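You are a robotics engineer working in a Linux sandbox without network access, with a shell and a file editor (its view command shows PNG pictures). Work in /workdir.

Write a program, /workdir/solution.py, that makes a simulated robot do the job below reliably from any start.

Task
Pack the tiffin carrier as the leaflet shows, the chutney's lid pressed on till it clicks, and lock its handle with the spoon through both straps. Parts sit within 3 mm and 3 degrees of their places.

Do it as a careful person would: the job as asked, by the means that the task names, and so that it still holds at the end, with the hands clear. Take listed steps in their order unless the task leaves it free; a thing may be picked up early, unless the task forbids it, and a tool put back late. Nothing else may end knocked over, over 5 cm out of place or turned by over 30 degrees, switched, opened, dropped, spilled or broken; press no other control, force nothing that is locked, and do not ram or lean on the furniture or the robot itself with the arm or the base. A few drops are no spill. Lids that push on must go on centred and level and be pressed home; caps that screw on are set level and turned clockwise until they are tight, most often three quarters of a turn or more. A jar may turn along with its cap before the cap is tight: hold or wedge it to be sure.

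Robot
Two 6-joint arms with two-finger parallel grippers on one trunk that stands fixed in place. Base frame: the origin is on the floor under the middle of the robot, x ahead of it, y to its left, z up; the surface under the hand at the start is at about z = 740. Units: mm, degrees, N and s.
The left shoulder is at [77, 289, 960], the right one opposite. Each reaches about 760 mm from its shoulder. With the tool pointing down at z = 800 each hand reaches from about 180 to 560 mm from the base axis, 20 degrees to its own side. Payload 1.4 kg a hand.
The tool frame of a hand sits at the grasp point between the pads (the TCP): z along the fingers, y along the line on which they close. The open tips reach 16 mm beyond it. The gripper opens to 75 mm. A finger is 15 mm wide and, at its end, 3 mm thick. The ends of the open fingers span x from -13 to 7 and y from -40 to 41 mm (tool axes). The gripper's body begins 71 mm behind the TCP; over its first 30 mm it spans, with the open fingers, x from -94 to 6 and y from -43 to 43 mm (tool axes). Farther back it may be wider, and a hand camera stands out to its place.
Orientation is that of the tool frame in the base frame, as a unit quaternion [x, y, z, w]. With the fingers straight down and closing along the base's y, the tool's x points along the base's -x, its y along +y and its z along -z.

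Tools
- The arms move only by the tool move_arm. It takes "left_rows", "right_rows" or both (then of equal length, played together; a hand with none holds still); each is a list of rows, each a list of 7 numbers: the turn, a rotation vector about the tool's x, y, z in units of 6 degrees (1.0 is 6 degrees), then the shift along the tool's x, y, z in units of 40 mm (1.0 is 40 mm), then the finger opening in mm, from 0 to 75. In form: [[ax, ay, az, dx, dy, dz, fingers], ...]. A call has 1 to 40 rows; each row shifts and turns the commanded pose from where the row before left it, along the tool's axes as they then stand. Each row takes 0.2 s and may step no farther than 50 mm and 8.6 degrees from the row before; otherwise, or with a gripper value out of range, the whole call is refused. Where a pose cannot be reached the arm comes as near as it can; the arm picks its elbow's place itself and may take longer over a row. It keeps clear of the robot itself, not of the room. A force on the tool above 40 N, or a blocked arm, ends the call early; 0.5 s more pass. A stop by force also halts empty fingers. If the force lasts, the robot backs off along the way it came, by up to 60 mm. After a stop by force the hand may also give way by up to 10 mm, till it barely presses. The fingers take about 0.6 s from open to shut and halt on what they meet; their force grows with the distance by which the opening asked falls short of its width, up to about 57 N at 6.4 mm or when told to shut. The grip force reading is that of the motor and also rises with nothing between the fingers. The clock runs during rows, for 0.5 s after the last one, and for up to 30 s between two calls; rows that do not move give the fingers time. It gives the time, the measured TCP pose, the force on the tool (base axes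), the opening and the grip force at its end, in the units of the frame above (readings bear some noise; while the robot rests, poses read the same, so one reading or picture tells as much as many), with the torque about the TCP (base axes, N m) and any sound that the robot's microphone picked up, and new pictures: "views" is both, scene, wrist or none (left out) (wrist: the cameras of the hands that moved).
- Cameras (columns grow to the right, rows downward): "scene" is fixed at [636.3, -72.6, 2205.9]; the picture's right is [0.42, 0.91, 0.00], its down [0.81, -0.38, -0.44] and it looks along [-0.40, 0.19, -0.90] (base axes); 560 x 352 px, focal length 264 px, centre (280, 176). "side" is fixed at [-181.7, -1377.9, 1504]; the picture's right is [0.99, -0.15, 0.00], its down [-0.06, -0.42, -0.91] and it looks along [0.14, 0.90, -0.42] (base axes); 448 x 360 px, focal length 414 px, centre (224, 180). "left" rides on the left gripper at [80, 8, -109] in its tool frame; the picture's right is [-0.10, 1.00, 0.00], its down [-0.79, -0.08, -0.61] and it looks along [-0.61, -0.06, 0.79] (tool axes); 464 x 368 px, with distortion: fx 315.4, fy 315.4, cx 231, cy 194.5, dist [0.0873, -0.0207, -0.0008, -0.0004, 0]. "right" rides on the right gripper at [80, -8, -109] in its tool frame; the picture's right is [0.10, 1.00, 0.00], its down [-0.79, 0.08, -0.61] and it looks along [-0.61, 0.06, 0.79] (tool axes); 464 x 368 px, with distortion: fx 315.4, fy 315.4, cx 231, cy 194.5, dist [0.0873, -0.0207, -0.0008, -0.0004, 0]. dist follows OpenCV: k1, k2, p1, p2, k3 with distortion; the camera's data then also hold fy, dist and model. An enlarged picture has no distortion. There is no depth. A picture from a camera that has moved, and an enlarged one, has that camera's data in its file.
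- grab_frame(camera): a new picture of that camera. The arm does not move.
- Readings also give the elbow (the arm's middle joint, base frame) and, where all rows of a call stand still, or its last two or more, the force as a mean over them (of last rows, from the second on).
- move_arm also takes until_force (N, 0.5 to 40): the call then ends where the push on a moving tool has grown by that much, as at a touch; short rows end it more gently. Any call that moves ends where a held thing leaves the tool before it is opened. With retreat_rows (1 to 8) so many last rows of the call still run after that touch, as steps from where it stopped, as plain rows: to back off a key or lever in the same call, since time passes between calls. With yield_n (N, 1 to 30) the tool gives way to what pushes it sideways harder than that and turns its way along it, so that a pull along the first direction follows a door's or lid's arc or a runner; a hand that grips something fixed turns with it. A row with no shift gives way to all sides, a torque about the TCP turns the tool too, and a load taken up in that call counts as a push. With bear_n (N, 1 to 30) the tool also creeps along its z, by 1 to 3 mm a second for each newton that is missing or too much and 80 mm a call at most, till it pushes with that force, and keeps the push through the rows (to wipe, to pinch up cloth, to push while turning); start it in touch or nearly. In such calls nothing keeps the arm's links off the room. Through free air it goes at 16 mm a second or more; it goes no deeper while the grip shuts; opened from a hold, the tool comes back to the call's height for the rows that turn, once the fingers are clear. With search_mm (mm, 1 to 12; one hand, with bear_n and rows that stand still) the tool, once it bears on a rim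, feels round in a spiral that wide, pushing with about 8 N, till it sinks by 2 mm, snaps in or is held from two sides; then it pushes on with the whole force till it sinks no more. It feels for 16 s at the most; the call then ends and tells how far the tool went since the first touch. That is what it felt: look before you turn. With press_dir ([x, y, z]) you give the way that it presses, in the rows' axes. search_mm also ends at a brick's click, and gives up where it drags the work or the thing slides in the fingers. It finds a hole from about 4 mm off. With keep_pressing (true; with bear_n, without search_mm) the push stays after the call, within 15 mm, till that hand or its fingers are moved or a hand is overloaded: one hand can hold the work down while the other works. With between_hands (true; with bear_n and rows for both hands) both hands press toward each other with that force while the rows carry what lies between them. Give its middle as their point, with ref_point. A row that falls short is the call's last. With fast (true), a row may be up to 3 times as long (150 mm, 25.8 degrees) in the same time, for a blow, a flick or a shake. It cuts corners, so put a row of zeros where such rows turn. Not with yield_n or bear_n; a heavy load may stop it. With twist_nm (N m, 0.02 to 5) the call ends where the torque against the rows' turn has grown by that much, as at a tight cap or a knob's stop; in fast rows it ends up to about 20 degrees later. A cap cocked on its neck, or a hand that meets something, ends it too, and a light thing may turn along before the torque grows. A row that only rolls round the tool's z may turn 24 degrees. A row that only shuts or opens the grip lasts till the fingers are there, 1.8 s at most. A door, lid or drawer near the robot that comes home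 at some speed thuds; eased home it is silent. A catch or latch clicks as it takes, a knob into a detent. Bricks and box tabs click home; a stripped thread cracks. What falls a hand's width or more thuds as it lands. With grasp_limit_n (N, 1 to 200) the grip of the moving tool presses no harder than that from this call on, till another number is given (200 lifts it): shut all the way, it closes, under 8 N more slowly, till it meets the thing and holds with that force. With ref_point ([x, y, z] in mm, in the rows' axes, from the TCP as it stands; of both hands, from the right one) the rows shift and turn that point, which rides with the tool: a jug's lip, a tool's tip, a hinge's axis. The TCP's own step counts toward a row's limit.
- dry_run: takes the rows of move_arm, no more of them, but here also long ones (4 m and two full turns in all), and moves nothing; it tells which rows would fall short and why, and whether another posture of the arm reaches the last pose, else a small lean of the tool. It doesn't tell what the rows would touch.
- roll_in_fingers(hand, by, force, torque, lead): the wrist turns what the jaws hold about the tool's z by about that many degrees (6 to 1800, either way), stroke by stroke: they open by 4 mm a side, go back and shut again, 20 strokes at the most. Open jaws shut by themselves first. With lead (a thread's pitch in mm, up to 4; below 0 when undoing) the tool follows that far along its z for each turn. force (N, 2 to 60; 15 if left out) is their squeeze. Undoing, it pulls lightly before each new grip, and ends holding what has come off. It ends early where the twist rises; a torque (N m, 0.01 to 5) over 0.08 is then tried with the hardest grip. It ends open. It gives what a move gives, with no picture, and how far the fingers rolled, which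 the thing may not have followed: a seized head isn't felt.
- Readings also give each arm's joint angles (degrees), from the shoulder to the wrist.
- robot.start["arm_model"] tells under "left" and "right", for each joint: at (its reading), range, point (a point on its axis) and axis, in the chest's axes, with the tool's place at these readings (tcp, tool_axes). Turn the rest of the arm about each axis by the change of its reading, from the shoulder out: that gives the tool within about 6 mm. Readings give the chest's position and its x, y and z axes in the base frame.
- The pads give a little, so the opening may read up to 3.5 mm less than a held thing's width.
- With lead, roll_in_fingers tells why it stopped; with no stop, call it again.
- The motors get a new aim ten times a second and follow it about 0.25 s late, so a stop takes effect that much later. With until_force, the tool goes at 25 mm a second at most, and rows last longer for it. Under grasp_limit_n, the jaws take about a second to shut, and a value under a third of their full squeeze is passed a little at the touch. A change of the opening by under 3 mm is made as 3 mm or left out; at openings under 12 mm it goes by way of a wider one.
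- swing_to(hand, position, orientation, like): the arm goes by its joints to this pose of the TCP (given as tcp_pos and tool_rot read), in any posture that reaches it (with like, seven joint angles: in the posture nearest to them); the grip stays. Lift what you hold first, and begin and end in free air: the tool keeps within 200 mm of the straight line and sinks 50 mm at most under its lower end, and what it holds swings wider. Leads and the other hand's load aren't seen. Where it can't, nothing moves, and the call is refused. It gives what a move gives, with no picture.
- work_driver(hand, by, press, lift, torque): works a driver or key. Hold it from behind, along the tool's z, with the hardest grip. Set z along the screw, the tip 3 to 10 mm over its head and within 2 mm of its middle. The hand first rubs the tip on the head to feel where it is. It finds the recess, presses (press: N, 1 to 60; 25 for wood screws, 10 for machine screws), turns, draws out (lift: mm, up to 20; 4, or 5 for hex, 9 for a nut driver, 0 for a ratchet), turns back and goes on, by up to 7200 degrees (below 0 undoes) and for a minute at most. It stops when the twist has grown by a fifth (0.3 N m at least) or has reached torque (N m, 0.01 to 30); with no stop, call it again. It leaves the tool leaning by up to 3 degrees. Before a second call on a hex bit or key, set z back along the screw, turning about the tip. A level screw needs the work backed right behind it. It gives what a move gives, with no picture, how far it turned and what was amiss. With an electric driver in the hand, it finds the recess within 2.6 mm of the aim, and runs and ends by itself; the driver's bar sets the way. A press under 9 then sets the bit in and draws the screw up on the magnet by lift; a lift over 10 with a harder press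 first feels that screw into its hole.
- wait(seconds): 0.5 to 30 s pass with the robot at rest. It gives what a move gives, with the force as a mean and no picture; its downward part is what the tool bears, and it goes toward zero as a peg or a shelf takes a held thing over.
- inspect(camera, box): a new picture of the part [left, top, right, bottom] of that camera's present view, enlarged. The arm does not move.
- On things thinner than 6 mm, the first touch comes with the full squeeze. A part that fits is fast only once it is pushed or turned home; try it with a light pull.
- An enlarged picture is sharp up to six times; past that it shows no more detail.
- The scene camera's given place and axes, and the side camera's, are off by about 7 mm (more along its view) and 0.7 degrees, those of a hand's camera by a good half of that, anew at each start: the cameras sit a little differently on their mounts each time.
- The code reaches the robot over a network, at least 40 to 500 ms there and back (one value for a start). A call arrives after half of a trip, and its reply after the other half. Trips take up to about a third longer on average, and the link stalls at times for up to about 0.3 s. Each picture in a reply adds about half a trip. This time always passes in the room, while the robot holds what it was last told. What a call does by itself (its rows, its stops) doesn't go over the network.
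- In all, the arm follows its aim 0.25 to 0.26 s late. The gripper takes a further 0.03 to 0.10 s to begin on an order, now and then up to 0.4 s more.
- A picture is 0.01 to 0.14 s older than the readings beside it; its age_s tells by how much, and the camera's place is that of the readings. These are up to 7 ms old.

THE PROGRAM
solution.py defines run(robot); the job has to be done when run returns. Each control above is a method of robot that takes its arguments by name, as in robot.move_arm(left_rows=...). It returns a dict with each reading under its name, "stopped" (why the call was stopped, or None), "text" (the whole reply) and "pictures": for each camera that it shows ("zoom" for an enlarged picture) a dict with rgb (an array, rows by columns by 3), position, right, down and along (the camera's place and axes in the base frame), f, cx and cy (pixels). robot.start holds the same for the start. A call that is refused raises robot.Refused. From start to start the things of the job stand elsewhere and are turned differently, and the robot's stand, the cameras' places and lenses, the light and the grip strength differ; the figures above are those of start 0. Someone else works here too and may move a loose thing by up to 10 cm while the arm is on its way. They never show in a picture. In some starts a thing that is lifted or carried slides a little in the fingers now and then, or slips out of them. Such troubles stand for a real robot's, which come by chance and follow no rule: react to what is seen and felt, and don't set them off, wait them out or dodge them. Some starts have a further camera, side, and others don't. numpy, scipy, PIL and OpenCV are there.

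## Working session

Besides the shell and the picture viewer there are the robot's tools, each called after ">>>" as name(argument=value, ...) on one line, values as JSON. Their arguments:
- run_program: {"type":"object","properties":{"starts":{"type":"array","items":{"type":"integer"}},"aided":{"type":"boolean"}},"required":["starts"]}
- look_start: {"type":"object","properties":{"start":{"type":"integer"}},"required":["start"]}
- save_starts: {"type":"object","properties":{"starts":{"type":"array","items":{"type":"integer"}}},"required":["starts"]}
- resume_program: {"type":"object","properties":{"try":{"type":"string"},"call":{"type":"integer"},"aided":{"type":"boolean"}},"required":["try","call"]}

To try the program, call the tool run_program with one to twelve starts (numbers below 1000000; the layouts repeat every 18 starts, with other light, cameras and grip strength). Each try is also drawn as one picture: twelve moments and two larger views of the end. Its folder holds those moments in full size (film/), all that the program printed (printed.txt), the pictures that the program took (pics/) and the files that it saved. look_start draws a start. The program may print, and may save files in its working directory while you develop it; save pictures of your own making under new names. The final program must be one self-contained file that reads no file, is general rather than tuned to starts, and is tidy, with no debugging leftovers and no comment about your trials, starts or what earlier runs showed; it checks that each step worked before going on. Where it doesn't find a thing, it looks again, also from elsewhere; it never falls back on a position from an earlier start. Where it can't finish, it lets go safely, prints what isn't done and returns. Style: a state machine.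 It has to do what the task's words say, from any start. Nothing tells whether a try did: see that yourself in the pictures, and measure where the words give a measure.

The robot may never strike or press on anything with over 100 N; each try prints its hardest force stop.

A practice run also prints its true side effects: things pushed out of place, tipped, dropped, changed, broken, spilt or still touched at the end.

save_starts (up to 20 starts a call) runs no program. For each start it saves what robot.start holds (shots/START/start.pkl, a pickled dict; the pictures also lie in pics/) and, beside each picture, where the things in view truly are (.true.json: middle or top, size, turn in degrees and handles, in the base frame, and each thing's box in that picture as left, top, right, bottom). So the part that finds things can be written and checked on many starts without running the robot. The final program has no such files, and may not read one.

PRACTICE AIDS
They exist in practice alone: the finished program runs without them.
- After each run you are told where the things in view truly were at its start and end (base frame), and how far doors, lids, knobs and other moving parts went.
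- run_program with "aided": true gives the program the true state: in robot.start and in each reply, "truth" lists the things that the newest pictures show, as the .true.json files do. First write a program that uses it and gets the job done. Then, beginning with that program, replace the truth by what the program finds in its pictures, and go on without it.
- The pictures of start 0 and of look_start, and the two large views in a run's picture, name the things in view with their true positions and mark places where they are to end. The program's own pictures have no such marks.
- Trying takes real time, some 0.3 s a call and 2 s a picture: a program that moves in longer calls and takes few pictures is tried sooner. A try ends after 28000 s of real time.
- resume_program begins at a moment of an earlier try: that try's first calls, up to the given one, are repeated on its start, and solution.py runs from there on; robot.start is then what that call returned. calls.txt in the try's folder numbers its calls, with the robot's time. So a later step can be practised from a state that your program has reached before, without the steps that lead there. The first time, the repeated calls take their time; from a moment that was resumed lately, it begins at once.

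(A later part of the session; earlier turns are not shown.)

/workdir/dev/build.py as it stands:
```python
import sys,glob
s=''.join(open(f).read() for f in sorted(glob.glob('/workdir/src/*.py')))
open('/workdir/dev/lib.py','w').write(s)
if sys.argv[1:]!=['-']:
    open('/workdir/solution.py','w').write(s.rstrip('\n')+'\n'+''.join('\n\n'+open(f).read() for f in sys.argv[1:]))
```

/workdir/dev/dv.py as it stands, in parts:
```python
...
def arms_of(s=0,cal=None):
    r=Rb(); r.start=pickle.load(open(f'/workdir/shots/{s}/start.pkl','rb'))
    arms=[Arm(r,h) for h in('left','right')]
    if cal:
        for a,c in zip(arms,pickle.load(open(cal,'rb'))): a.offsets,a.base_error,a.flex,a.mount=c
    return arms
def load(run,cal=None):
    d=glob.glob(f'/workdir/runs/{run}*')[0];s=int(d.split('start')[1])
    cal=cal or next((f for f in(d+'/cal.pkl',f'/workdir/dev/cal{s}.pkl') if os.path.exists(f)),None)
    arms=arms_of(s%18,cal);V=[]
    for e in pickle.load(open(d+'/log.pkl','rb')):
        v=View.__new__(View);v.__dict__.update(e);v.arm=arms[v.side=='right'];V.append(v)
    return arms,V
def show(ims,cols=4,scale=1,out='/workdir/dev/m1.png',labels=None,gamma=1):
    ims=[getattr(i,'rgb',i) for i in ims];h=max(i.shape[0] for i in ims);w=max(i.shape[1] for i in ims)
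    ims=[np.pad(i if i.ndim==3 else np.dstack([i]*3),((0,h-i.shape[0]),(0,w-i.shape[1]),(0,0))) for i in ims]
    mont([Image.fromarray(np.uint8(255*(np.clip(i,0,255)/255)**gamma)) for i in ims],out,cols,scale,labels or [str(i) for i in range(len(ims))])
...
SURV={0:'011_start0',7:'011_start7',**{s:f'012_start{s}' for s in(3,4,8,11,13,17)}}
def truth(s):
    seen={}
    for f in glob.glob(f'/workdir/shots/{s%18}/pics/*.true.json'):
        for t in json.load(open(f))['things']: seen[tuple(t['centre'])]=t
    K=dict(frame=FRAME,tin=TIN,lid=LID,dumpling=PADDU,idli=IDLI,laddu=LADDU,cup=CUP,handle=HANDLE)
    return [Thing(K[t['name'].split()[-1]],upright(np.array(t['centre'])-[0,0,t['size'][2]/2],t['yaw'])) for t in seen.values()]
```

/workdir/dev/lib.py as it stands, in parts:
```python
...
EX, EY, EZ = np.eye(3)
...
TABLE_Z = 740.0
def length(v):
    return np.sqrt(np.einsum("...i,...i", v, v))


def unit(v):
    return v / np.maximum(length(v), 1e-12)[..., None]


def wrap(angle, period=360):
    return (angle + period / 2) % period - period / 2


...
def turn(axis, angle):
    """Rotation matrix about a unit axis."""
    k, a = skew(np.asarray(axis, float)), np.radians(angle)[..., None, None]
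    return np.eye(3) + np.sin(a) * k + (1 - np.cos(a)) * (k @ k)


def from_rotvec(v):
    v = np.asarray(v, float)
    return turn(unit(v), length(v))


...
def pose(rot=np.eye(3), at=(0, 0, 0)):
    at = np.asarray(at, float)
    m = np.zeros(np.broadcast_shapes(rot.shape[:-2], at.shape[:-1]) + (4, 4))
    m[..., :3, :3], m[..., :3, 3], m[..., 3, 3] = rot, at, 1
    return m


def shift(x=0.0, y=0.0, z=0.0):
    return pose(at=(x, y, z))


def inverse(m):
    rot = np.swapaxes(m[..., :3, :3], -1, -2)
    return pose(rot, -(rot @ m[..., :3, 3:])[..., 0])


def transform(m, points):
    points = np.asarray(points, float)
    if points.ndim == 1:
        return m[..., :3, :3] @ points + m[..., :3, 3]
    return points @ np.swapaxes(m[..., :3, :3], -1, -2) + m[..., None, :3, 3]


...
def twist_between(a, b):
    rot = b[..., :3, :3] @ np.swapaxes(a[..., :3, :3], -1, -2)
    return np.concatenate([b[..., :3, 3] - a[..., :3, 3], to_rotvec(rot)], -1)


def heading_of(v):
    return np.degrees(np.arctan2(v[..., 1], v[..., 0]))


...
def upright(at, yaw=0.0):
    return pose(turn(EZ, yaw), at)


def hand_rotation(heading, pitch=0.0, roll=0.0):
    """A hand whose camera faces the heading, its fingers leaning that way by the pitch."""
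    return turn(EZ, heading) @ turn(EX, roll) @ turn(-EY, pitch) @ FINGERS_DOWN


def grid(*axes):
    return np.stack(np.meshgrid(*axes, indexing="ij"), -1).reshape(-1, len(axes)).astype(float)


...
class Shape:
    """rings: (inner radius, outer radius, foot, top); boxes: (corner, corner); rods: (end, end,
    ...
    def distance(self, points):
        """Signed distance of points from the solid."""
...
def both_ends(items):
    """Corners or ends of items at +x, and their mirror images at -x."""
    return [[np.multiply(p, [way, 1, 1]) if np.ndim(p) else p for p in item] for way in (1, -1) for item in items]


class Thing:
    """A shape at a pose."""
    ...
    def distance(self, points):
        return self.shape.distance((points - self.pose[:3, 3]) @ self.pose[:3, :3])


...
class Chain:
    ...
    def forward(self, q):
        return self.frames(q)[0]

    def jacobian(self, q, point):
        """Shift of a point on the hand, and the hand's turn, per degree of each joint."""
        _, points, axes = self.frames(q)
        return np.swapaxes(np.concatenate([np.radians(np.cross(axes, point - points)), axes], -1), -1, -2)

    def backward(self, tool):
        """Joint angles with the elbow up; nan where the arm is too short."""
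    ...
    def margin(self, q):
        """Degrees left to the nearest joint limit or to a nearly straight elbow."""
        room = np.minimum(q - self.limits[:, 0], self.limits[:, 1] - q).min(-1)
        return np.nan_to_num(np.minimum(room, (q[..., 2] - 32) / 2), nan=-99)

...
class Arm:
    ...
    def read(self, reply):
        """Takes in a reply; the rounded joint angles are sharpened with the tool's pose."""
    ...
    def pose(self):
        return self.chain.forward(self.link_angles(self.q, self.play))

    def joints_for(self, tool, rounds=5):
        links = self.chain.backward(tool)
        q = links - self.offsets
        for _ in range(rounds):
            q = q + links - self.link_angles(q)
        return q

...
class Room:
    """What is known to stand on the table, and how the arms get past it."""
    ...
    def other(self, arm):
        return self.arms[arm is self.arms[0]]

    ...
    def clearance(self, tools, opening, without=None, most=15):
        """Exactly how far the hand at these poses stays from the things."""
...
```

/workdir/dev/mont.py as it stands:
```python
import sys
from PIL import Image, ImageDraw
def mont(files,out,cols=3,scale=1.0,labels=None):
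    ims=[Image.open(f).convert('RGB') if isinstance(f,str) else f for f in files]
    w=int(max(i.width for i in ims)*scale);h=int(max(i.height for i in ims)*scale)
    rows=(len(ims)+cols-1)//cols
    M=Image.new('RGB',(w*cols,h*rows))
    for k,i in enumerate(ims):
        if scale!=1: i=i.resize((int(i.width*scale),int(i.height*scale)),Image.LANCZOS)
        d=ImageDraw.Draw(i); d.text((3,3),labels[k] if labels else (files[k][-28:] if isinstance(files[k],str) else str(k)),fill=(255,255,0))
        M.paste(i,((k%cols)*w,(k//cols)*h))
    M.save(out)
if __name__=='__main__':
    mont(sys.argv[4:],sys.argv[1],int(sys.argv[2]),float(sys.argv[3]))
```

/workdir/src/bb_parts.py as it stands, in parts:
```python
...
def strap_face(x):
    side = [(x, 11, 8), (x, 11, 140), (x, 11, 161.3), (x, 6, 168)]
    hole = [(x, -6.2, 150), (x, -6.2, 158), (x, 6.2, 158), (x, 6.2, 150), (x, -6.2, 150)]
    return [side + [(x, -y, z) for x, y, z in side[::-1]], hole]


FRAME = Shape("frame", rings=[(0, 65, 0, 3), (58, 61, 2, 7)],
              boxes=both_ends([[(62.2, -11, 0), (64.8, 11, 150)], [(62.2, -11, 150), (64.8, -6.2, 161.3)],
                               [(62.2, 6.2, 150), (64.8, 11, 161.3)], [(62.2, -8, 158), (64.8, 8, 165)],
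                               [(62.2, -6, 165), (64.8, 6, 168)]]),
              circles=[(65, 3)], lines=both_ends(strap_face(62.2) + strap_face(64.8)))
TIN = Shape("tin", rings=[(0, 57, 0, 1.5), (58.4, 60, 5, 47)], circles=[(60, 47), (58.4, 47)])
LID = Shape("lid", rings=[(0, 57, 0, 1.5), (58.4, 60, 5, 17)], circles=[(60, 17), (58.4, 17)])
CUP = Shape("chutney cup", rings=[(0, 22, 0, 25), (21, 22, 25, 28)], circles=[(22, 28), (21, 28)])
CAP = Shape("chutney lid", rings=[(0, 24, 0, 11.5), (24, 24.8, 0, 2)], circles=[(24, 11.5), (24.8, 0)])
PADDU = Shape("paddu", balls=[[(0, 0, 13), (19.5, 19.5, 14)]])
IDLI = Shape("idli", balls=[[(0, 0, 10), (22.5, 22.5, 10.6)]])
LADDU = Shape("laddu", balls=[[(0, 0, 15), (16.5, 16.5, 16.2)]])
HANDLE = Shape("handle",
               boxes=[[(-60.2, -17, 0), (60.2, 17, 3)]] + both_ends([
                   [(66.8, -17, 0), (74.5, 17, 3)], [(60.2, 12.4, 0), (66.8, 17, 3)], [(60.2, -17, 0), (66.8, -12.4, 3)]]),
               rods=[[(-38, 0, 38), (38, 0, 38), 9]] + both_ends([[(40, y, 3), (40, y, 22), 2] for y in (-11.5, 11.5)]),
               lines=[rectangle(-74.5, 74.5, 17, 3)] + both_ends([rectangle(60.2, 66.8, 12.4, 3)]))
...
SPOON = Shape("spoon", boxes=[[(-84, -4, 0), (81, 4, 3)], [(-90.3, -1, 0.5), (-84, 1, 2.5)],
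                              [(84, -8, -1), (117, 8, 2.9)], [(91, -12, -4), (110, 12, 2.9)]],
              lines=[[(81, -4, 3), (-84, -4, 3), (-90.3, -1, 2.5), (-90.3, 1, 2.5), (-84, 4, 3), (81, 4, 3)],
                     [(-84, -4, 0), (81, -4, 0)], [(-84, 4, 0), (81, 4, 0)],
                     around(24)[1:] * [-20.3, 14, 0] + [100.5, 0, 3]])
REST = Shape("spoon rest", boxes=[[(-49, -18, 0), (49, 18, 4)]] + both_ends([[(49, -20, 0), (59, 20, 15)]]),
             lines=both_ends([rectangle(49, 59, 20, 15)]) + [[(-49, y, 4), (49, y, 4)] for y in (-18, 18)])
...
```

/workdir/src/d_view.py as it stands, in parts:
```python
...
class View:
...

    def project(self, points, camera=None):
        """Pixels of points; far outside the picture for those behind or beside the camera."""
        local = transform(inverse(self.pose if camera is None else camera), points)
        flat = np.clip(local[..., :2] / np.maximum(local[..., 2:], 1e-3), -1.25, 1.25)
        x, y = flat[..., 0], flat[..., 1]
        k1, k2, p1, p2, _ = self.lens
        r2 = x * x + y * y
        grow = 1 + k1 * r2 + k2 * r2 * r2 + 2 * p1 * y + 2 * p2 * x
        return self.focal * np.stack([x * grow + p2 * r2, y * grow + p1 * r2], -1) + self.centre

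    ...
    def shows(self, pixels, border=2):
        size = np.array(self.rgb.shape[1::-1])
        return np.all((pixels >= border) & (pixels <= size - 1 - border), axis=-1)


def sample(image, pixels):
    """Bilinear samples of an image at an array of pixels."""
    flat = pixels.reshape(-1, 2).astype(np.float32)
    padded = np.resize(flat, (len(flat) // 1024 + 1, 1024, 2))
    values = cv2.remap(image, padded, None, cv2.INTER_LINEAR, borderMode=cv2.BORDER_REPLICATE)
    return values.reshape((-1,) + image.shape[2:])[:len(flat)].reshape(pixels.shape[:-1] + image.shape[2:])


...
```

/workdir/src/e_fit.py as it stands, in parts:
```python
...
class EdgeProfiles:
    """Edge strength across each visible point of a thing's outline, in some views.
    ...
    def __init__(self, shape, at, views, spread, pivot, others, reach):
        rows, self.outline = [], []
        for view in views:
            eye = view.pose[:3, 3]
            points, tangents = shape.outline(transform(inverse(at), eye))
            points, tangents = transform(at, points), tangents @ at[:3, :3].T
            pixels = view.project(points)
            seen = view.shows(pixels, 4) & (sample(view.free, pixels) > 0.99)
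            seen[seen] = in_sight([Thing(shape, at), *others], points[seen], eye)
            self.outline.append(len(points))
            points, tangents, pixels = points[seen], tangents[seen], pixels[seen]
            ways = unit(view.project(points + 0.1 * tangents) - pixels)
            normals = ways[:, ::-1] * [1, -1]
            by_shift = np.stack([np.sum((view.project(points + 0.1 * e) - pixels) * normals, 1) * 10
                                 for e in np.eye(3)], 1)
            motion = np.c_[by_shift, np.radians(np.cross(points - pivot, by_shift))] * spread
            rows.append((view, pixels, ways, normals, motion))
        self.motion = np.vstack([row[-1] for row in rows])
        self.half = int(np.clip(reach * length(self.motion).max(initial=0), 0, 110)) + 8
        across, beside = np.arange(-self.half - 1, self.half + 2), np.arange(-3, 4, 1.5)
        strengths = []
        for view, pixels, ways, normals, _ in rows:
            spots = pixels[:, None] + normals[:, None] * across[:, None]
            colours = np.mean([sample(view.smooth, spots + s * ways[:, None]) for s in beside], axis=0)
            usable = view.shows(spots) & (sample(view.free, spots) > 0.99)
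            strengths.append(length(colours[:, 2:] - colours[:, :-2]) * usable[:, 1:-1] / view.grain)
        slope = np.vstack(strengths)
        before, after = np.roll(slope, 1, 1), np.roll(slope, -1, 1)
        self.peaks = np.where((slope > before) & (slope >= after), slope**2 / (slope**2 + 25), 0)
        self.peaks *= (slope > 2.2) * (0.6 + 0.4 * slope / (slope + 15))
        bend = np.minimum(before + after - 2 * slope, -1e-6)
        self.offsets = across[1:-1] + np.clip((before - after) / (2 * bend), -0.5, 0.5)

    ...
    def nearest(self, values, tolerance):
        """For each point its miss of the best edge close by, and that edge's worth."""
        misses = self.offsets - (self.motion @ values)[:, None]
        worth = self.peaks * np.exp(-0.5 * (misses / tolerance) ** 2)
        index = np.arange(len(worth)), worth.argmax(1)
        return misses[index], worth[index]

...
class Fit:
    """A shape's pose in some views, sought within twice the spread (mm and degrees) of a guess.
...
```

```bash
cd /workdir && export OMP_NUM_THREADS=1 OPENBLAS_NUM_THREADS=1 && python3 - <<'E'
s=open('src/d_view.py').read()
s=s.replace('''    def project(self, points, camera=None):''','''    def tints(self, pixels):
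        """Logarithms of red over green, blue over green, and green, all relative to the table's."""
        red, green, blue = np.moveaxis(np.log((sample(self.smooth, pixels) + 1) / self.arm.table_colour), -1, 0)
        return np.stack([red - green, blue - green, green], -1)

    def project(self, points):''').replace("inverse(self.pose if camera is None else camera)","inverse(self.pose)")
s=s.replace('''        return np.all((pixels >= border) & (pixels <= size - 1 - border), axis=-1)
''','''        return np.all((pixels >= border) & (pixels <= size - 1 - border), axis=-1) & (sample(self.free, pixels) > 0.99)
''')
open('src/d_view.py','w').write(s)
s=open('src/e_fit.py').read()
s=s.replace("view.shows(pixels, 4) & (sample(view.free, pixels) > 0.99)","view.shows(pixels, 4)").replace("view.shows(spots) & (sample(view.free, spots) > 0.99)","view.shows(spots)")
open('src/e_fit.py','w').write(s)
E
cat > src/g_find.py <<'E'
# ----------------------------------------------------------------------------------------------
# Finding things: patches of the right colour and size seen from above, then their outlines
# ----------------------------------------------------------------------------------------------

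STEEL = (0.16, 0.05, 0.7), (0.09, 0.09, 0.45)
# For each shape: its tint with that tint's spread, and the height on it at which it shows.
COLOURS = {
    FRAME: (*STEEL, 3), TIN: (*STEEL, 47), LID: (*STEEL, 17), SPOON: (*STEEL, 2),
    HANDLE: ((0.12, 0.07, -0.55), (0.1, 0.1, 0.25), 38), REST: ((0.5, -0.3, -0.3), (0.15, 0.25, 0.45), 3),
    PADDU: ((0.64, -0.52, -0.4), (0.15, 0.22, 0.4), 13), IDLI: ((0.18, 0.04, 0.73), (0.08, 0.08, 0.28), 10),
    LADDU: ((0.41, -1.25, 0.33), (0.15, 0.55, 0.35), 15), CUP: ((-0.12, -0.88, 0.29), (0.08, 0.25, 0.3), 25),
    CAP: ((-0.65, -0.43, 0.46), (0.24, 0.14, 0.3), 11)}
ROUND = (TIN, LID, CUP, CAP, PADDU, IDLI, LADDU)
WHOLE_TABLE = np.array([[150, -560], [860, 720]])
CELL = 3.0


def table_colour(views):
    spots = grid(np.arange(250, 650, 10), np.arange(-300, 500, 10), [TABLE_Z])
    pixels = [view.project(spots) for view in views]
    return np.median(np.vstack([sample(view.smooth, p[view.shows(p)]) for view, p in zip(views, pixels)]), axis=0)


def likeness(shape, views, spots):
    """How well the colour seen at some spots suits a shape, from 0 to 1."""
    tint, spread, _ = COLOURS[shape]
    total, count = np.zeros(len(spots)), np.full(len(spots), 1e-3)
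    for view in views:
        steepness = unit(view.pose[:3, 3] - spots)[:, 2]
        index = np.flatnonzero(steepness > 0.5)
        pixels = view.project(spots[index])
        seen = view.shows(pixels)
        index, weight = index[seen], steepness[index[seen]] ** 4
        total[index] += weight * np.exp(-0.5 * np.sum(((view.tints(pixels[seen]) - tint) / spread) ** 2, 1))
        count[index] += weight
    return total / count


def patches(shape, views, area, z):
    """Poses at which a shape would cover a patch of its colour, with their scores, best first."""
    xs, ys = (np.arange(low, high, CELL) for low, high in np.transpose(area))
    height = COLOURS[shape][2]
    field = likeness(shape, views, grid(xs, ys, [z + height])).reshape(len(xs), -1).astype(np.float32)
    steps = CELL * np.arange(-int(shape.radius / CELL) - 4, int(shape.radius / CELL) + 5)
    cells, disc = grid(steps, steps, [height]), shape in ROUND or shape is FRAME
    yaws, scores = [0] if disc else np.arange(0, 360 if shape is SPOON else 180, 3), []
    for yaw in yaws:
        gaps = length(cells[:, :2]) - shape.radius if disc else shape.distance(cells @ turn(EZ, yaw))
        inside, beside = gaps < 0.5, (gaps > 2) & (gaps < 10)
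        kernel = (inside / inside.sum() - beside / beside.sum()).reshape(len(steps), -1)
        scores.append(cv2.filter2D(field, -1, kernel, borderType=cv2.BORDER_CONSTANT))
    best, turns = np.max(scores, 0), np.argmax(scores, 0)
    peaks = np.argwhere((best == ndimage.maximum_filter(best, 13)) & (best > 0.12))
    found = [(best[i, j], upright([xs[i], ys[j], z], yaws[turns[i, j]])) for i, j in peaks]
    return sorted(found, key=lambda patch: -patch[0])


def best_views(views, thing, count):
    points = transform(thing.pose, thing.shape.skin[::5])
    worth = [view.shows(view.project(points)).mean() ** 2 * unit(view.pose[:3, 3] - thing.middle)[2]
             / length(view.pose[:3, 3] - thing.middle) for view in views]
    return [views[i] for i in np.argsort(worth)[::-1][:count]]


def find(shape, views, others, count=1, area=WHOLE_TABLE, near=None):
    """Up to so many things of a shape that are none of the others; those far from a place come last."""
    z = TABLE_Z + (9 if shape is SPOON else 2)
    if shape is SPOON:
        candidates = sorted(patches(shape, views, area, z - 7) + patches(shape, views, area, z + 6), key=lambda p: -p[0])
    else:
        candidates = patches(shape, views, area, z)
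    free = [(score, guess) for score, guess in candidates if not any(overlap(Thing(shape, guess), t) for t in others)]
    rated = []
    for score, guess in free[:count + 3]:
        chosen = best_views(views, Thing(shape, guess), 5)
        spread = [3, 3, 2.5, 0, 0, 0 if shape in ROUND else 2]
        if shape is FRAME:
            guess = with_straps(Fit(FRAME_FOOT, guess, chosen, spread).pose, chosen)
        fit = Fit(shape, guess, chosen, spread, others)
        far = 0 if near is None else np.clip((length(fit.pose[:3, 3] - near) - 480) / 150, 0, 0.4)
        if fit.support > 0.5 and fit.seen > 0.3:
            rated.append((fit.support + 0.5 * score - far, Thing(shape, fit.pose), fit, score))
        DEBUG.append((shape.name, fit.pose[:3, 3].round(), round(score, 2), round(fit.support, 2)))
    things = []
    for _, thing, *_ in sorted(rated, key=lambda item: -item[0]):
        if not any(overlap(thing, t) for t in things):
            things.append(thing)
    return things[:count]


def overlap(thing, other):
    if {thing.shape, other.shape} == {SPOON, REST}:
        return False
    return min(other.distance(thing.pose[:3, 3]), thing.distance(other.pose[:3, 3])) < 8


def with_straps(foot, views):
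    """The pose of the frame, given that of its round foot: turned so that its straps lie on edges."""
    def on_edges(at):
        return EdgeProfiles(STRAP_EDGES, at, views, np.zeros(6), at[:3, 3], (), 0).nearest(np.zeros(6), 2.5)[1].sum()

    return max((foot @ upright([0, 0, 0], yaw) for yaw in range(0, 180, 2)), key=on_edges)


DEBUG = []


E
python3 - <<'E'
s=open('/workdir/src/bb_parts.py').read()
s=s.replace('''TIN = Shape(''','''FRAME_FOOT = Shape("frame's foot", rings=FRAME.rings, circles=[(65, 3), (61, 7), (58, 7)])
STRAP_EDGES = Shape("straps", rings=FRAME.rings, lines=both_ends(strap_face(63.5)), spacing=6)
TIN = Shape(''',1)
open('/workdir/src/bb_parts.py','w').write(s)
E
python3 dev/build.py - && cd dev && cat > t9.py <<'E'
from dv import *
KIT={FRAME:1,TIN:3,LID:1,HANDLE:1,REST:1,SPOON:1,CUP:1,CAP:1,PADDU:4,LADDU:2,IDLI:3}
for s in map(int,sys.argv[1:]):
    arms,V=load(SURV[s]);T=truth(s);t0=time.time();DEBUG.clear()
    for a in arms: a.table_colour=table_colour([v for v in V if v.arm is a])
    things=[]
    for sh,n in KIT.items():
        f=find(sh,V,things,n,near=things[0].pose[:3,3] if things and sh is not TIN else None);things+=f
        if len(f)<n: print('MISSING',sh.name)
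    E=[]
    for t in T:
        o=min((o for o in things if o.shape is t.shape),key=lambda o:length(o.middle-t.middle),default=None)
        if o: 
            e=o.pose[:3,3]-t.pose[:3,3];E.append(e)
            y=0 if t.shape in ROUND else wrap(heading_of(o.pose[:3,0])-heading_of(t.pose[:3,0]),180)
            if length(e)>6 or abs(y)>1.5: print('BAD',t.shape.name,t.pose[:3,3],e,y)
    print(s,'err',np.mean(E,0),np.std(E,0),round(time.time()-t0),'spoon in rest',twist_between(np.eye(4),inverse(things[7].pose)@things[6].pose))
    print('  ',' | '.join(sh.name[:5]+' '+' '.join('%d/%d'%(100*d[2],100*d[3]) for d in DEBUG if d[0]==sh.name) for sh in KIT))
    pickle.dump([(t.shape.name,t.pose) for t in things],open(f'things{s}.pkl','wb'))
E
python3 t9.py 0 3 4 7 > /tmp/a & python3 t9.py 8 11 13 17; wait; cat /tmp/a
```

```text
8 err [ 2.22  2.43 -0.1 ] [1.5  0.66 1.21] 17 spoon in rest [   9.76   -0.56  -14.56    0.     -0.   -179.96]
   frame 52/49 52/95 36/49 35/45 | tin 45/100 44/100 41/100 38/66 27/6 27/55 | lid 62/100 30/64 29/60 27/10 | handl 56/53 54/98 51/45 48/47 | spoon 36/97 28/48 28/62 17/59 | spoon 56/100 38/78 37/100 35/73 | chutn 62/100 | chutn 73/90 | paddu 72/100 70/100 65/100 58/100 38/71 14/67 | laddu 61/100 57/100 23/80 22/81 | idli 77/100 77/99 67/100 49/89 37/56 31/61
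11 err [0.26 0.92 0.3 ] [1.41 1.18 0.79] 16 spoon in rest [ 10.43  -0.96 -14.27   0.    -0.   179.92]
   frame 51/55 43/97 35/69 34/55 | tin 50/100 47/100 44/100 37/60 29/65 25/76 | lid 60/100 38/67 35/71 25/93 | handl 51/100 44/55 41/50 41/46 | spoon 33/95 26/62 17/46 17/70 | spoon 50/99 35/71 35/85 34/67 | chutn 57/100 | chutn 52/86 | paddu 68/99 62/100 60/100 60/100 31/68 | laddu 52/100 47/100 22/73 22/63 19/83 | idli 84/100 77/100 69/100 49/93 41/69 34/68
13 err [-0.65  2.5   0.11] [1.46 0.55 0.95] 16 spoon in rest [  9.9   -0.27 -15.07  -0.     0.   179.96]
   frame 49/57 41/95 38/47 34/66 | tin 48/100 41/100 37/57 36/99 26/68 26/3 | lid 58/100 27/69 27/64 26/65 | handl 55/98 44/54 43/64 31/84 | spoon 37/99 28/49 17/63 17/46 | spoon 45/100 37/88 36/82 35/77 | chutn 56/100 | chutn 74/93 | paddu 66/99 65/99 56/100 54/100 32/78 12/73 12/73 | laddu 54/100 50/100 25/92 19/87 19/90 | idli 83/100 75/100 74/100 39/95 34/69 30/4
BAD paddu [ 414. -281.  741.] [-6.03 -2.14  0.48] 0
BAD idli [ 488. -266.  743.] [-6.77 -2.4  -1.87] 0
BAD laddu [ 642. -189.  740.] [-6.1  -4.54  0.68] 0
17 err [-3.68 -2.72  0.36] [1.86 0.94 1.26] 16 spoon in rest [   9.81   -0.48  -15.35   -0.     -0.   -179.75]
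   frame 54/49 49/95 37/50 33/57 | tin 47/100 45/78 45/99 39/100 25/44 24/9 | lid 65/100 26/65 25/14 25/57 | handl 55/98 35/78 30/48 30/26 | spoon 34/100 29/54 27/67 16/54 | spoon 48/100 36/81 35/87 35/87 | chutn 51/100 | chutn 65/95 | paddu 64/99 61/94 55/98 52/100 31/82 17/86 14/61 | laddu 58/100 47/100 23/79 21/81 | idli 72/97 69/100 62/100 57/97 35/66 33/82
BAD idli [ 204. -273.  744.] [ 93.78 194.95  -0.38] 0
0 err [ 6.48 12.87 -0.17] [22.54 47.02  0.7 ] 15 spoon in rest [   9.61   -0.92  -14.09   -0.     -0.   -179.94]
   frame 48/95 48/51 36/44 35/82 | tin 48/100 46/99 38/53 38/100 34/66 31/67 | lid 57/100 33/77 31/74 26/62 | handl 46/98 34/70 34/83 32/19 | spoon 37/64 35/97 33/59 25/53 | spoon 65/100 47/100 40/62 36/56 | chutn 50/99 | chutn 72/93 | paddu 72/98 71/98 60/100 43/100 32/66 23/87 21/56 | laddu 56/100 50/100 26/77 25/92 17/59 | idli 68/100 64/100 48/97 39/67 37/77 32/57
3 err [-1.49  1.19 -0.84] [0.87 0.42 1.49] 16 spoon in rest [  10.59   -7.1   -13.8    -0.     -0.   -173.86]
   frame 50/54 40/95 34/44 33/51 | tin 49/100 49/100 49/100 39/68 31/56 27/87 | lid 57/100 30/90 29/61 24/56 | handl 61/100 60/76 47/38 46/54 | spoon 38/94 24/66 20/43 20/70 | spoon 50/100 40/100 39/69 33/66 | chutn 54/100 | chutn 58/95 | paddu 75/99 68/100 65/100 65/98 24/74 14/93 | laddu 63/100 62/100 32/76 17/56 12/75 | idli 74/100 72/100 71/99 51/100 44/63 38/56
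4 err [ 0.11  0.9  -0.19] [1.07 0.41 1.53] 16 spoon in rest [ 10.36  -8.26 -13.04   0.     0.   173.46]
   frame 61/95 57/52 37/50 35/60 | tin 52/100 51/100 50/99 46/80 38/71 27/56 | lid 66/100 30/62 27/72 27/67 | handl 56/54 52/100 46/54 43/59 | spoon 30/94 25/63 21/62 20/41 | spoon 52/100 36/100 34/93 33/86 | chutn 49/100 | chutn 67/98 | paddu 67/98 66/99 64/99 64/98 26/75 20/75 17/99 | laddu 63/100 57/100 34/79 | idli 79/100 78/100 66/99 50/94 47/79 42/76
7 err [0.64 2.03 0.18] [1.32 0.78 1.34] 15 spoon in rest [   9.45   -1.09  -13.91    0.     -0.   -179.92]
   frame 54/97 50/62 39/55 38/42 | tin 46/98 44/98 43/53 32/99 28/54 28/50 | lid 60/100 31/52 28/5 25/62 | handl 50/98 38/26 36/35 35/38 | spoon 38/98 38/68 32/70 13/78 | spoon 58/99 43/69 39/98 38/77 | chutn 47/100 | chutn 68/94 | paddu 61/100 56/99 51/100 49/99 35/85 15/92 | laddu 60/100 52/100 33/76 | idli 75/100 65/99 60/99 34/49 30/74 30/59
```

```bash
cd /workdir/dev && export OMP_NUM_THREADS=1 OPENBLAS_NUM_THREADS=1 && cat >> dv.py <<'E'
SH={s.name:s for s in COLOURS}
def things_of(s): return [Thing(SH[n],p) for n,p in pickle.load(open(f'/workdir/dev/things{s}.pkl','rb'))]
E
cat > m1.py <<'E'
from dv import *
for s in SURV:
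    arms=arms_of(s,f'../runs/{SURV[s]}/cal.pkl');T=things_of(s);sp=T[7].pose;out=[]
    for x in (100,73,45,-20,-70):
        g=grid([0,180],np.arange(-45,46,5),np.arange(-70,71,2.5));H=sp@pose(hand_rotation(*g.T),[x,0,14])
        for a in arms[1:]:
            ok=a.chain.margin(a.joints_for(H))>0
            out.append(g[ok][np.argmin(np.abs(g[ok,2])+.05*np.abs(g[ok,1]))].astype(int).tolist() if ok.any() else None)
    print(s,transform(sp,[73,0,0]).round(),round(heading_of(sp[:3,0])),out)
C=pickle.load(open('../runs/013_start14/calls.pkl','rb'));print(C[-1][2].keys())
a=arms_of(14)[0];cmd=a.chain.forward(a.q);X=[];Y=[]
for n,k,o in C:
    if 'left_rows' in k:
        for r in k['left_rows']: cmd=cmd@pose(from_rotvec(np.array(r[:3])*6),np.array(r[3:6])*40)
        a.read(o);J=a.chain.jacobian(a.q,a.chain.forward(a.q)[:3,3]);J[:3]*=180/np.pi/1000
        X.append(a.chain.backward(cmd)-a.q);Y.append(J.T@np.r_[o['left_force'],o['left_wrist_torque']])
X=np.array(X);Y=np.array(Y);print([(np.polyfit(X[:,j],Y[:,j],1)[0].round(3),np.corrcoef(X[:,j],Y[:,j])[0,1].round(2)) for j in range(6)],X.std(0))
E
python3 m1.py
```

```text
0 [ 573. -136.  756.] -90 [[0, -5, 0], [0, -10, 0], [0, -15, 0], [0, -30, 0], [0, -40, 0]]
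7 [ 511. -102.  755.] -95 [[0, 0, 0], [0, 0, 0], [180, 5, 0], [180, 20, 0], [180, 30, 0]]
3 [ 658. -304.  753.] -89 [[180, 0, -20], [0, 0, 20], [0, 0, 20], [0, 0, 20], [180, 25, -20]]
4 [ 591. -202.  754.] -97 [[0, 0, 0], [0, 0, 0], [0, -5, 0], [0, -20, 0], [0, -30, 0]]
8 [ 598. -129.  754.] -106 [[0, -15, 0], [180, 25, 0], [180, 35, 0], [180, 45, 0], [180, 45, -10]]
11 [ 646. -228.  756.] -92 [[0, 0, 15], [0, 0, 15], [180, 25, -15], [180, 40, -15], [180, 40, -17]]
13 [ 592. -157.  755.] -73 [[180, 0, -7], [180, 0, -7], [0, 0, 7], [0, 0, 7], [0, -10, 7]]
17 [ 553. -190.  756.] -101 [[0, 0, 0], [0, 0, 0], [0, 0, 0], [0, -5, 0], [180, 35, 0]]
dict_keys(['stopped', 'text', 'time', 'left_tcp_pos', 'left_tool_rot', 'left_force', 'left_wrist_torque', 'left_gripper_width', 'left_finger_force', 'left_joint angles', 'left_elbow', 'right_tcp_pos', 'right_tool_rot', 'right_force', 'right_wrist_torque', 'right_gripper_width', 'right_finger_force', 'right_joint angles', 'right_elbow', 'right hand out of reach, approached as far as the arm can', "right joints allow a turn about the tool's z of", 'chest position', 'chest axes'])
[(np.float64(-0.32), np.float64(-0.29)), (np.float64(0.147), np.float64(0.2)), (np.float64(-1.179), np.float64(-0.79)), (np.float64(0.235), np.float64(0.22)), (np.float64(-0.028), np.float64(-0.09)), (np.float64(-0.013), np.float64(-0.06))] [0.43 0.44 0.62 0.56 0.46 0.51]
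```

```bash
cd /workdir/dev && export OMP_NUM_THREADS=1 OPENBLAS_NUM_THREADS=1 && cat > m1.py <<'E'
from dv import *
arms=arms_of(0);room=Room(arms);room.fixtures=[]
F=np.eye(4)
def table(shape,slots,ntin,rolls,op,cz,cx,k=0,only=None):
    z=4.5+42*(ntin-1)
    room.things=[Thing(FRAME,F)]+[Thing(TIN,shift(z=3+42*(ntin-1)))]+[Thing(shape,shift(*p,z)) for i,p in enumerate(slots) if i!=k and (only is None or i in only)]
    g=grid(np.arange(-180,180,5),np.arange(-30,41,5),rolls)
    H=pose(hand_rotation(*g.T),[*slots[k],z+shape.balls[0][0][2]+1.5])@shift(-cx,0,-cz)
    return g,H,room.clearance(H,op)
P=[(22.6,22.6),(-22.6,22.6),(-22.6,-22.6),(22.6,-22.6)]
R={}
for only in (None,[1],[3],[]):
    g,H,c=table(PADDU,P,1,[-10,-5,0,5,10],44,10,-2,only=only);R[str(only)]=g,H,c
    if only in (None,[]):
      m=c.reshape(72,15,5).max(2);print(only,'pitch -30..40')
      for h,row in zip(range(-180,180,5),m):
        if row.max()>(1 if only is None else 2.5) and h%10==0: print(h,''.join('%2d'%x if x>0 else ' .' for x in row))
pickle.dump(R,open('/tmp/R.pkl','wb'))
for s in range(18):
    Fr=[t for t in truth(s) if t.shape is FRAME][0].pose;o=''
    for key in ('None','[]'):
      g,H,c=R[key]
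      for a in arms:
        for mx,my in((1,1),(-1,1),(-1,-1),(1,-1)):
            HH=Fr@np.diag([mx,my,1,1])@H@np.diag([1,mx*my,1,1]);ok=np.minimum(*[a.chain.margin(a.chain.backward(shift(z=d)@HH)) for d in(0,55)])>2
            o+='%3d'%np.floor(c[ok].max(initial=-9))
        o+=' |'
    print('%2d'%s,o,Fr[:2,3])
E
python3 m1.py
```

```text
None pitch -30..40
[] pitch -30..40
-120  . . . 1 3 1 . . . . . . . . .
-110  . . . 1 3 4 3 2 0 . . . . . .
-100  . . . . 4 3 1 1 . . . . . . .
80  . . . . . . . . . . . 1 1 3 3
 0  -1 -1 -1 -1 | -1 -1 -1 -1 |  3  4  4  4 |  3  3  4  3 | [400.  45.]
 1  -1 -1 -1 -1 | -1 -1 -1 -1 |  3  3  4  4 |  4  3  4  2 | [403.  57.]
 2  -1 -1 -1 -1 | -1 -1 -1 -1 |  3  4  2  4 |  3  3  4  4 | [418. -36.]
 3  -1 -1 -2 -1 | -1 -1 -1 -1 |  3  3 -2  0 |  4  3  4  3 | [479. -60.]
 4  -1 -1 -1 -1 | -1 -1 -1 -2 |  3  3  4  4 |  3  3  2 -2 | [466.  66.]
 5  -1 -1 -1 -1 | -1 -1 -1 -1 |  3  3 -1  4 |  3  3  4  4 | [441. -73.]
 6  -1 -1 -1 -1 | -1 -1 -1 -1 |  4  4  3  4 |  2  0  3  3 | [457.  52.]
 7  -1 -1 -1 -1 | -3 -3 -6 -9 |  4  3  4  4 | -3 -3 -6 -9 | [485. 157.]
 8  -1 -1 -1 -1 | -1 -1 -1 -2 |  3  3  4  4 |  3  3  2 -2 | [452.  80.]
 9  -1 -1 -1 -1 | -1 -1 -1 -1 |  0  2  3  3 |  3  0  3  3 | [498.  -6.]
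10  -1 -1 -1 -1 | -1 -1 -1 -2 |  3  3  4  4 |  3  3  2 -2 | [432. 100.]
11  -1 -1 -1 -1 | -1 -1 -1 -2 |  3  3  0  2 |  3  3  3 -2 | [500.  10.]
12  -1 -1 -1 -1 | -1 -1 -1 -1 |  3  4  0  4 |  3  3  2  0 | [490.  10.]
13  -1 -1 -1 -1 | -4 -1 -1 -3 |  3  3  4  4 | -4  3  2 -3 | [446. 111.]
14  -1 -1 -1 -1 | -1 -1 -1 -1 |  4  4  4  4 |  3  3  4  4 | [413.  13.]
15  -1 -1 -1 -1 | -4 -1 -1 -3 |  3  3  4  4 | -4  3  2 -3 | [387. 149.]
16  -1 -1 -1 -1 | -1 -1 -1 -1 |  3  3  0  4 |  3  3  3  0 | [487.  13.]
17  -1 -1 -1 -1 | -1 -1 -1 -1 |  3  3  4  4 |  3  3  4 -1 | [422.  87.]
```

```bash
cd /workdir/dev && export OMP_NUM_THREADS=1 OPENBLAS_NUM_THREADS=1 && cat > m1.py <<'E'
from dv import *
arms,V=load('008')
H=[v for v in V if v.tag=='handz'];print(len(H),[k for k in H[0].__dict__])
show(H[:12],4,gamma=.45)
E
python3 m1.py; cat e3.py | head -30
```

```text
16 ['rgb', 'focal', 'centre', 'lens', 'q', 'play', 'width', 'hand', 'pose', 'side', 'tag', 'other', 'w', 'arm']
def run(robot):
    b=Bot(robot); b.report=lambda h:None; rng=np.random.default_rng(1); out=[]
    b.go('right', pose(tool(0,20),[350,-400,1000]))
    h='left';k=b.kin[h]
    T0=pose(tool(-20,25),[400,140,970]); b.go(h,T0); q0=k.ik(T0)
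    def rec(tag,q): out.append((tag,np.array(q),b.q(h),b.read(h),b.last[h+'_force'],b.last[h+'_wrist_torque'],b.last['time']))
    def to(q,n=1,**kw):
        b.go(h,*[k.fk(q+0.003*(i%2)) for i in range(n)],**kw); b.last=robot.wait(seconds=1.5); rec('r',q)
    to(q0-2);to(q0)
    for i in range(8): to(q0)
    for i in range(20): to(q0+.003*(i%2))
    to(q0-2);to(q0)
    for i in range(10): to(q0,20)
    to(q0-2);to(q0)
    for i in range(15): to(q0+[0,0,0,0,0,i*.15])
    to(q0-2);to(q0)
    for i in range(20): to(q0+i*.1,until_force=30)
    for i in range(20): to(q0+2-i*.2)
    pickle.dump((b.model,out),open('log.pkl','wb'))
```

View /workdir/dev/m1.png

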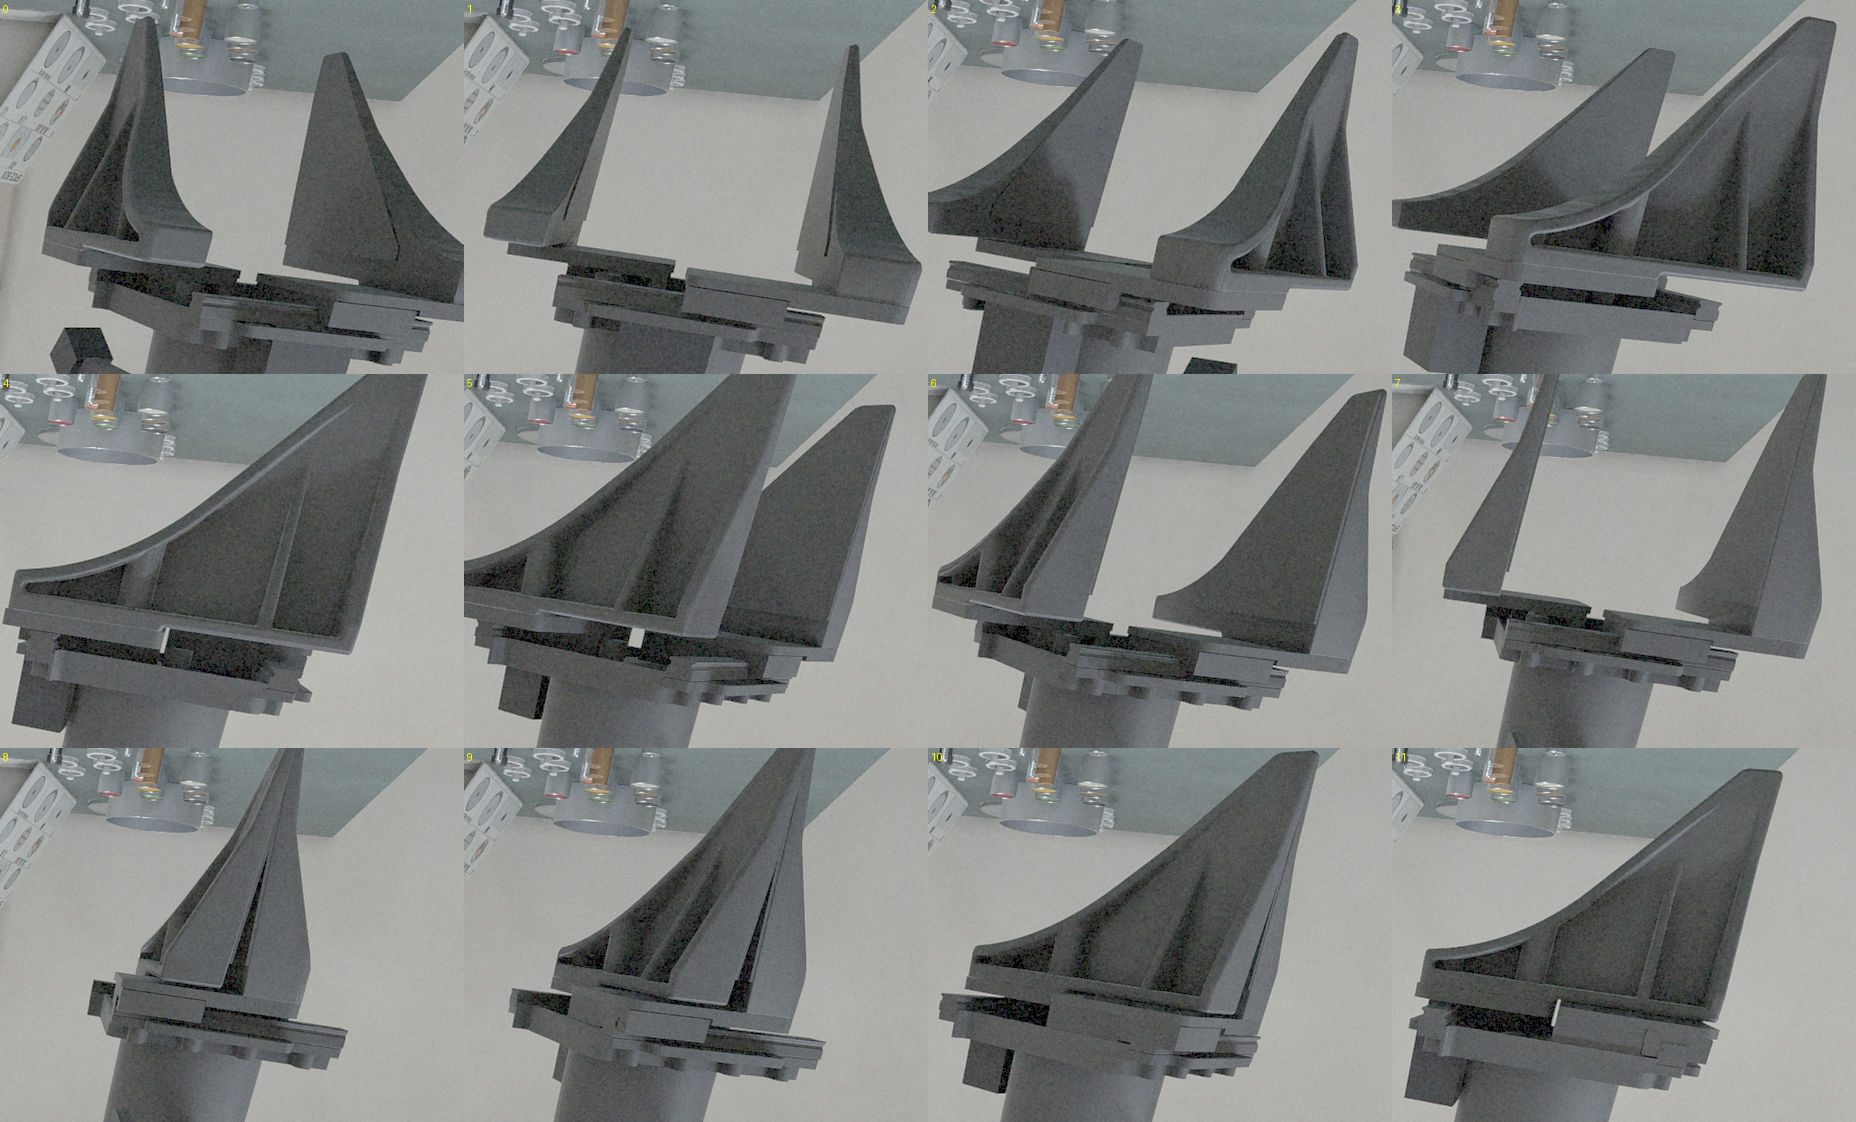

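```bash
cd /workdir/dev && export OMP_NUM_THREADS=1 OPENBLAS_NUM_THREADS=1 && cat > m1.py <<'E'
from dv import *
arms=arms_of(0);room=Room(arms);room.fixtures=[]
P=[(22.6,22.6),(-22.6,22.6),(-22.6,-22.6),(22.6,-22.6)]
obs=[Thing(FRAME,np.eye(4)),Thing(TIN,shift(z=3))]+[Thing(PADDU,shift(*p,4.5)) for p in P[1:]]
g=grid(np.arange(-180,180,5),np.arange(-40,46,5),np.arange(-25,26,5))
for lift,cz,cx in((1.5,11,-3),(5,11,-3),(10,11,-3)):
    H=pose(hand_rotation(*g.T),[22.6,22.6,17.5+lift])@shift(-cx,0,-cz);idx=np.arange(len(g));C=np.full((len(g),5),-9.)
    for k in (1,0,2,3,4):
        room.things=[obs[k]];C[idx,k]=room.clearance(H[idx],42.5);idx=idx[C[idx,k]>-2.5]
    for name,use in(('all',[0,1,2,3,4]),('-x nb',[0,1,2]),('-y nb',[0,1,3,4]),('none',[0,1])):
        c=C[:,use].min(1);print(lift,name)
        for _ in range(4 if name=='all' else 3):
            i=c.argmax();print('    ',g[i],C[i].round(1));c[np.abs(wrap(g[:,0]-g[i,0]))<25]=-9
E
python3 m1.py
```

```text
1.5 all
     [125.  15. -15.] [ 1.5  1.4  0.7 14.3  5.8]
     [ 90.  40. -10.] [ 3.1  3.   0.5  6.8 14.5]
     [-125.   -5.    0.] [ 0.2  4.3  0.7 15.   4.5]
     [-90. -10.  10.] [ 3.6  4.   0.2  7.6 13.6]
1.5 -x nb
     [20. 40. 20.] [ 3.9  2.7 11.2 11.2 -4.2]
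     [165.  15. -25.] [ 3.6  2.2 14.5  9.2 -3.9]
     [125.  15. -15.] [ 1.5  1.4  0.7 14.3  5.8]
1.5 -y nb
     [ 90.  35. -15.] [ 8.5  5.5 -0.6  6.4 15. ]
     [-105.  -10.   10.] [ 6.6  5.5 -1.5 10.2 10.4]
     [-80.  -5.  15.] [ 3.7  3.6 -1.2  7.8 10.1]
1.5 none
     [ 90.  35. -15.] [ 8.5  5.5 -0.6  6.4 15. ]
     [-105.  -10.   10.] [ 6.6  5.5 -1.5 10.2 10.4]
     [-80.  -5.  15.] [ 3.7  3.6 -1.2  7.8 10.1]
5 all
     [ 90.  40. -10.] [ 3.   3.9  1.5  9.6 15. ]
     [-90. -15.  10.] [ 3.   1.7  1.4  7.9 13.5]
     [ 50.  25. -10.] [ 2.2  2.2  1.4 15.   7.8]
     [-125.  -15.    0.] [ 2.8  7.9  1.2 15.   3.5]
5 -x nb
     [20. 40. 20.] [ 5.   4.2 13.5 13.4 -2.8]
     [165.  15. -25.] [ 3.9  4.  15.  11.5 -2.8]
     [ 90.  40. -10.] [ 3.   3.9  1.5  9.6 15. ]
5 -y nb
     [ 85.  40. -15.] [ 8.3  7.2  0.1  8.  15. ]
     [-110.  -10.   10.] [ 6.4  6.3 -0.4 14.6 11.7]
     [ 60.  25. -10.] [ 6.2  5.5 -0.1 15.  11.4]
5 none
     [ 85.  40. -15.] [ 8.3  7.2  0.1  8.  15. ]
     [-110.  -10.   10.] [ 6.4  6.3 -0.4 14.6 11.7]
     [ 60.  25. -10.] [ 6.2  5.5 -0.1 15.  11.4]
10 all
     [-120.  -10.    5.] [ 3.7  7.9  3.4 15.  11.9]
     [-90. -10.  10.] [ 3.6  3.6  3.1 14.4 15. ]
     [ 90.  40. -10.] [ 3.1  5.2  3.  13.6 15. ]
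     [ 50.  25. -10.] [ 3.   4.   3.4 15.   9.9]
10 -x nb
     [15. 40. 25.] [ 6.5  4.  15.  11.6 -1.3]
     [-120.  -10.    5.] [ 3.7  7.9  3.4 15.  11.9]
     [-90. -10.  10.] [ 3.6  3.6  3.1 14.4 15. ]
10 -y nb
     [ 70.  45. -10.] [ 9.   9.2  0.2 15.  13.5]
     [-110.  -15.   10.] [ 9.   7.2  1.2 15.  13.9]
     [ 95.  45. -15.] [ 5.   5.6  2.9  7.6 13.8]
10 none
     [ 70.  45. -10.] [ 9.   9.2  0.2 15.  13.5]
     [-110.  -15.   10.] [ 9.   7.2  1.2 15.  13.9]
     [ 95.  45. -15.] [ 5.   5.6  2.9  7.6 13.8]
```

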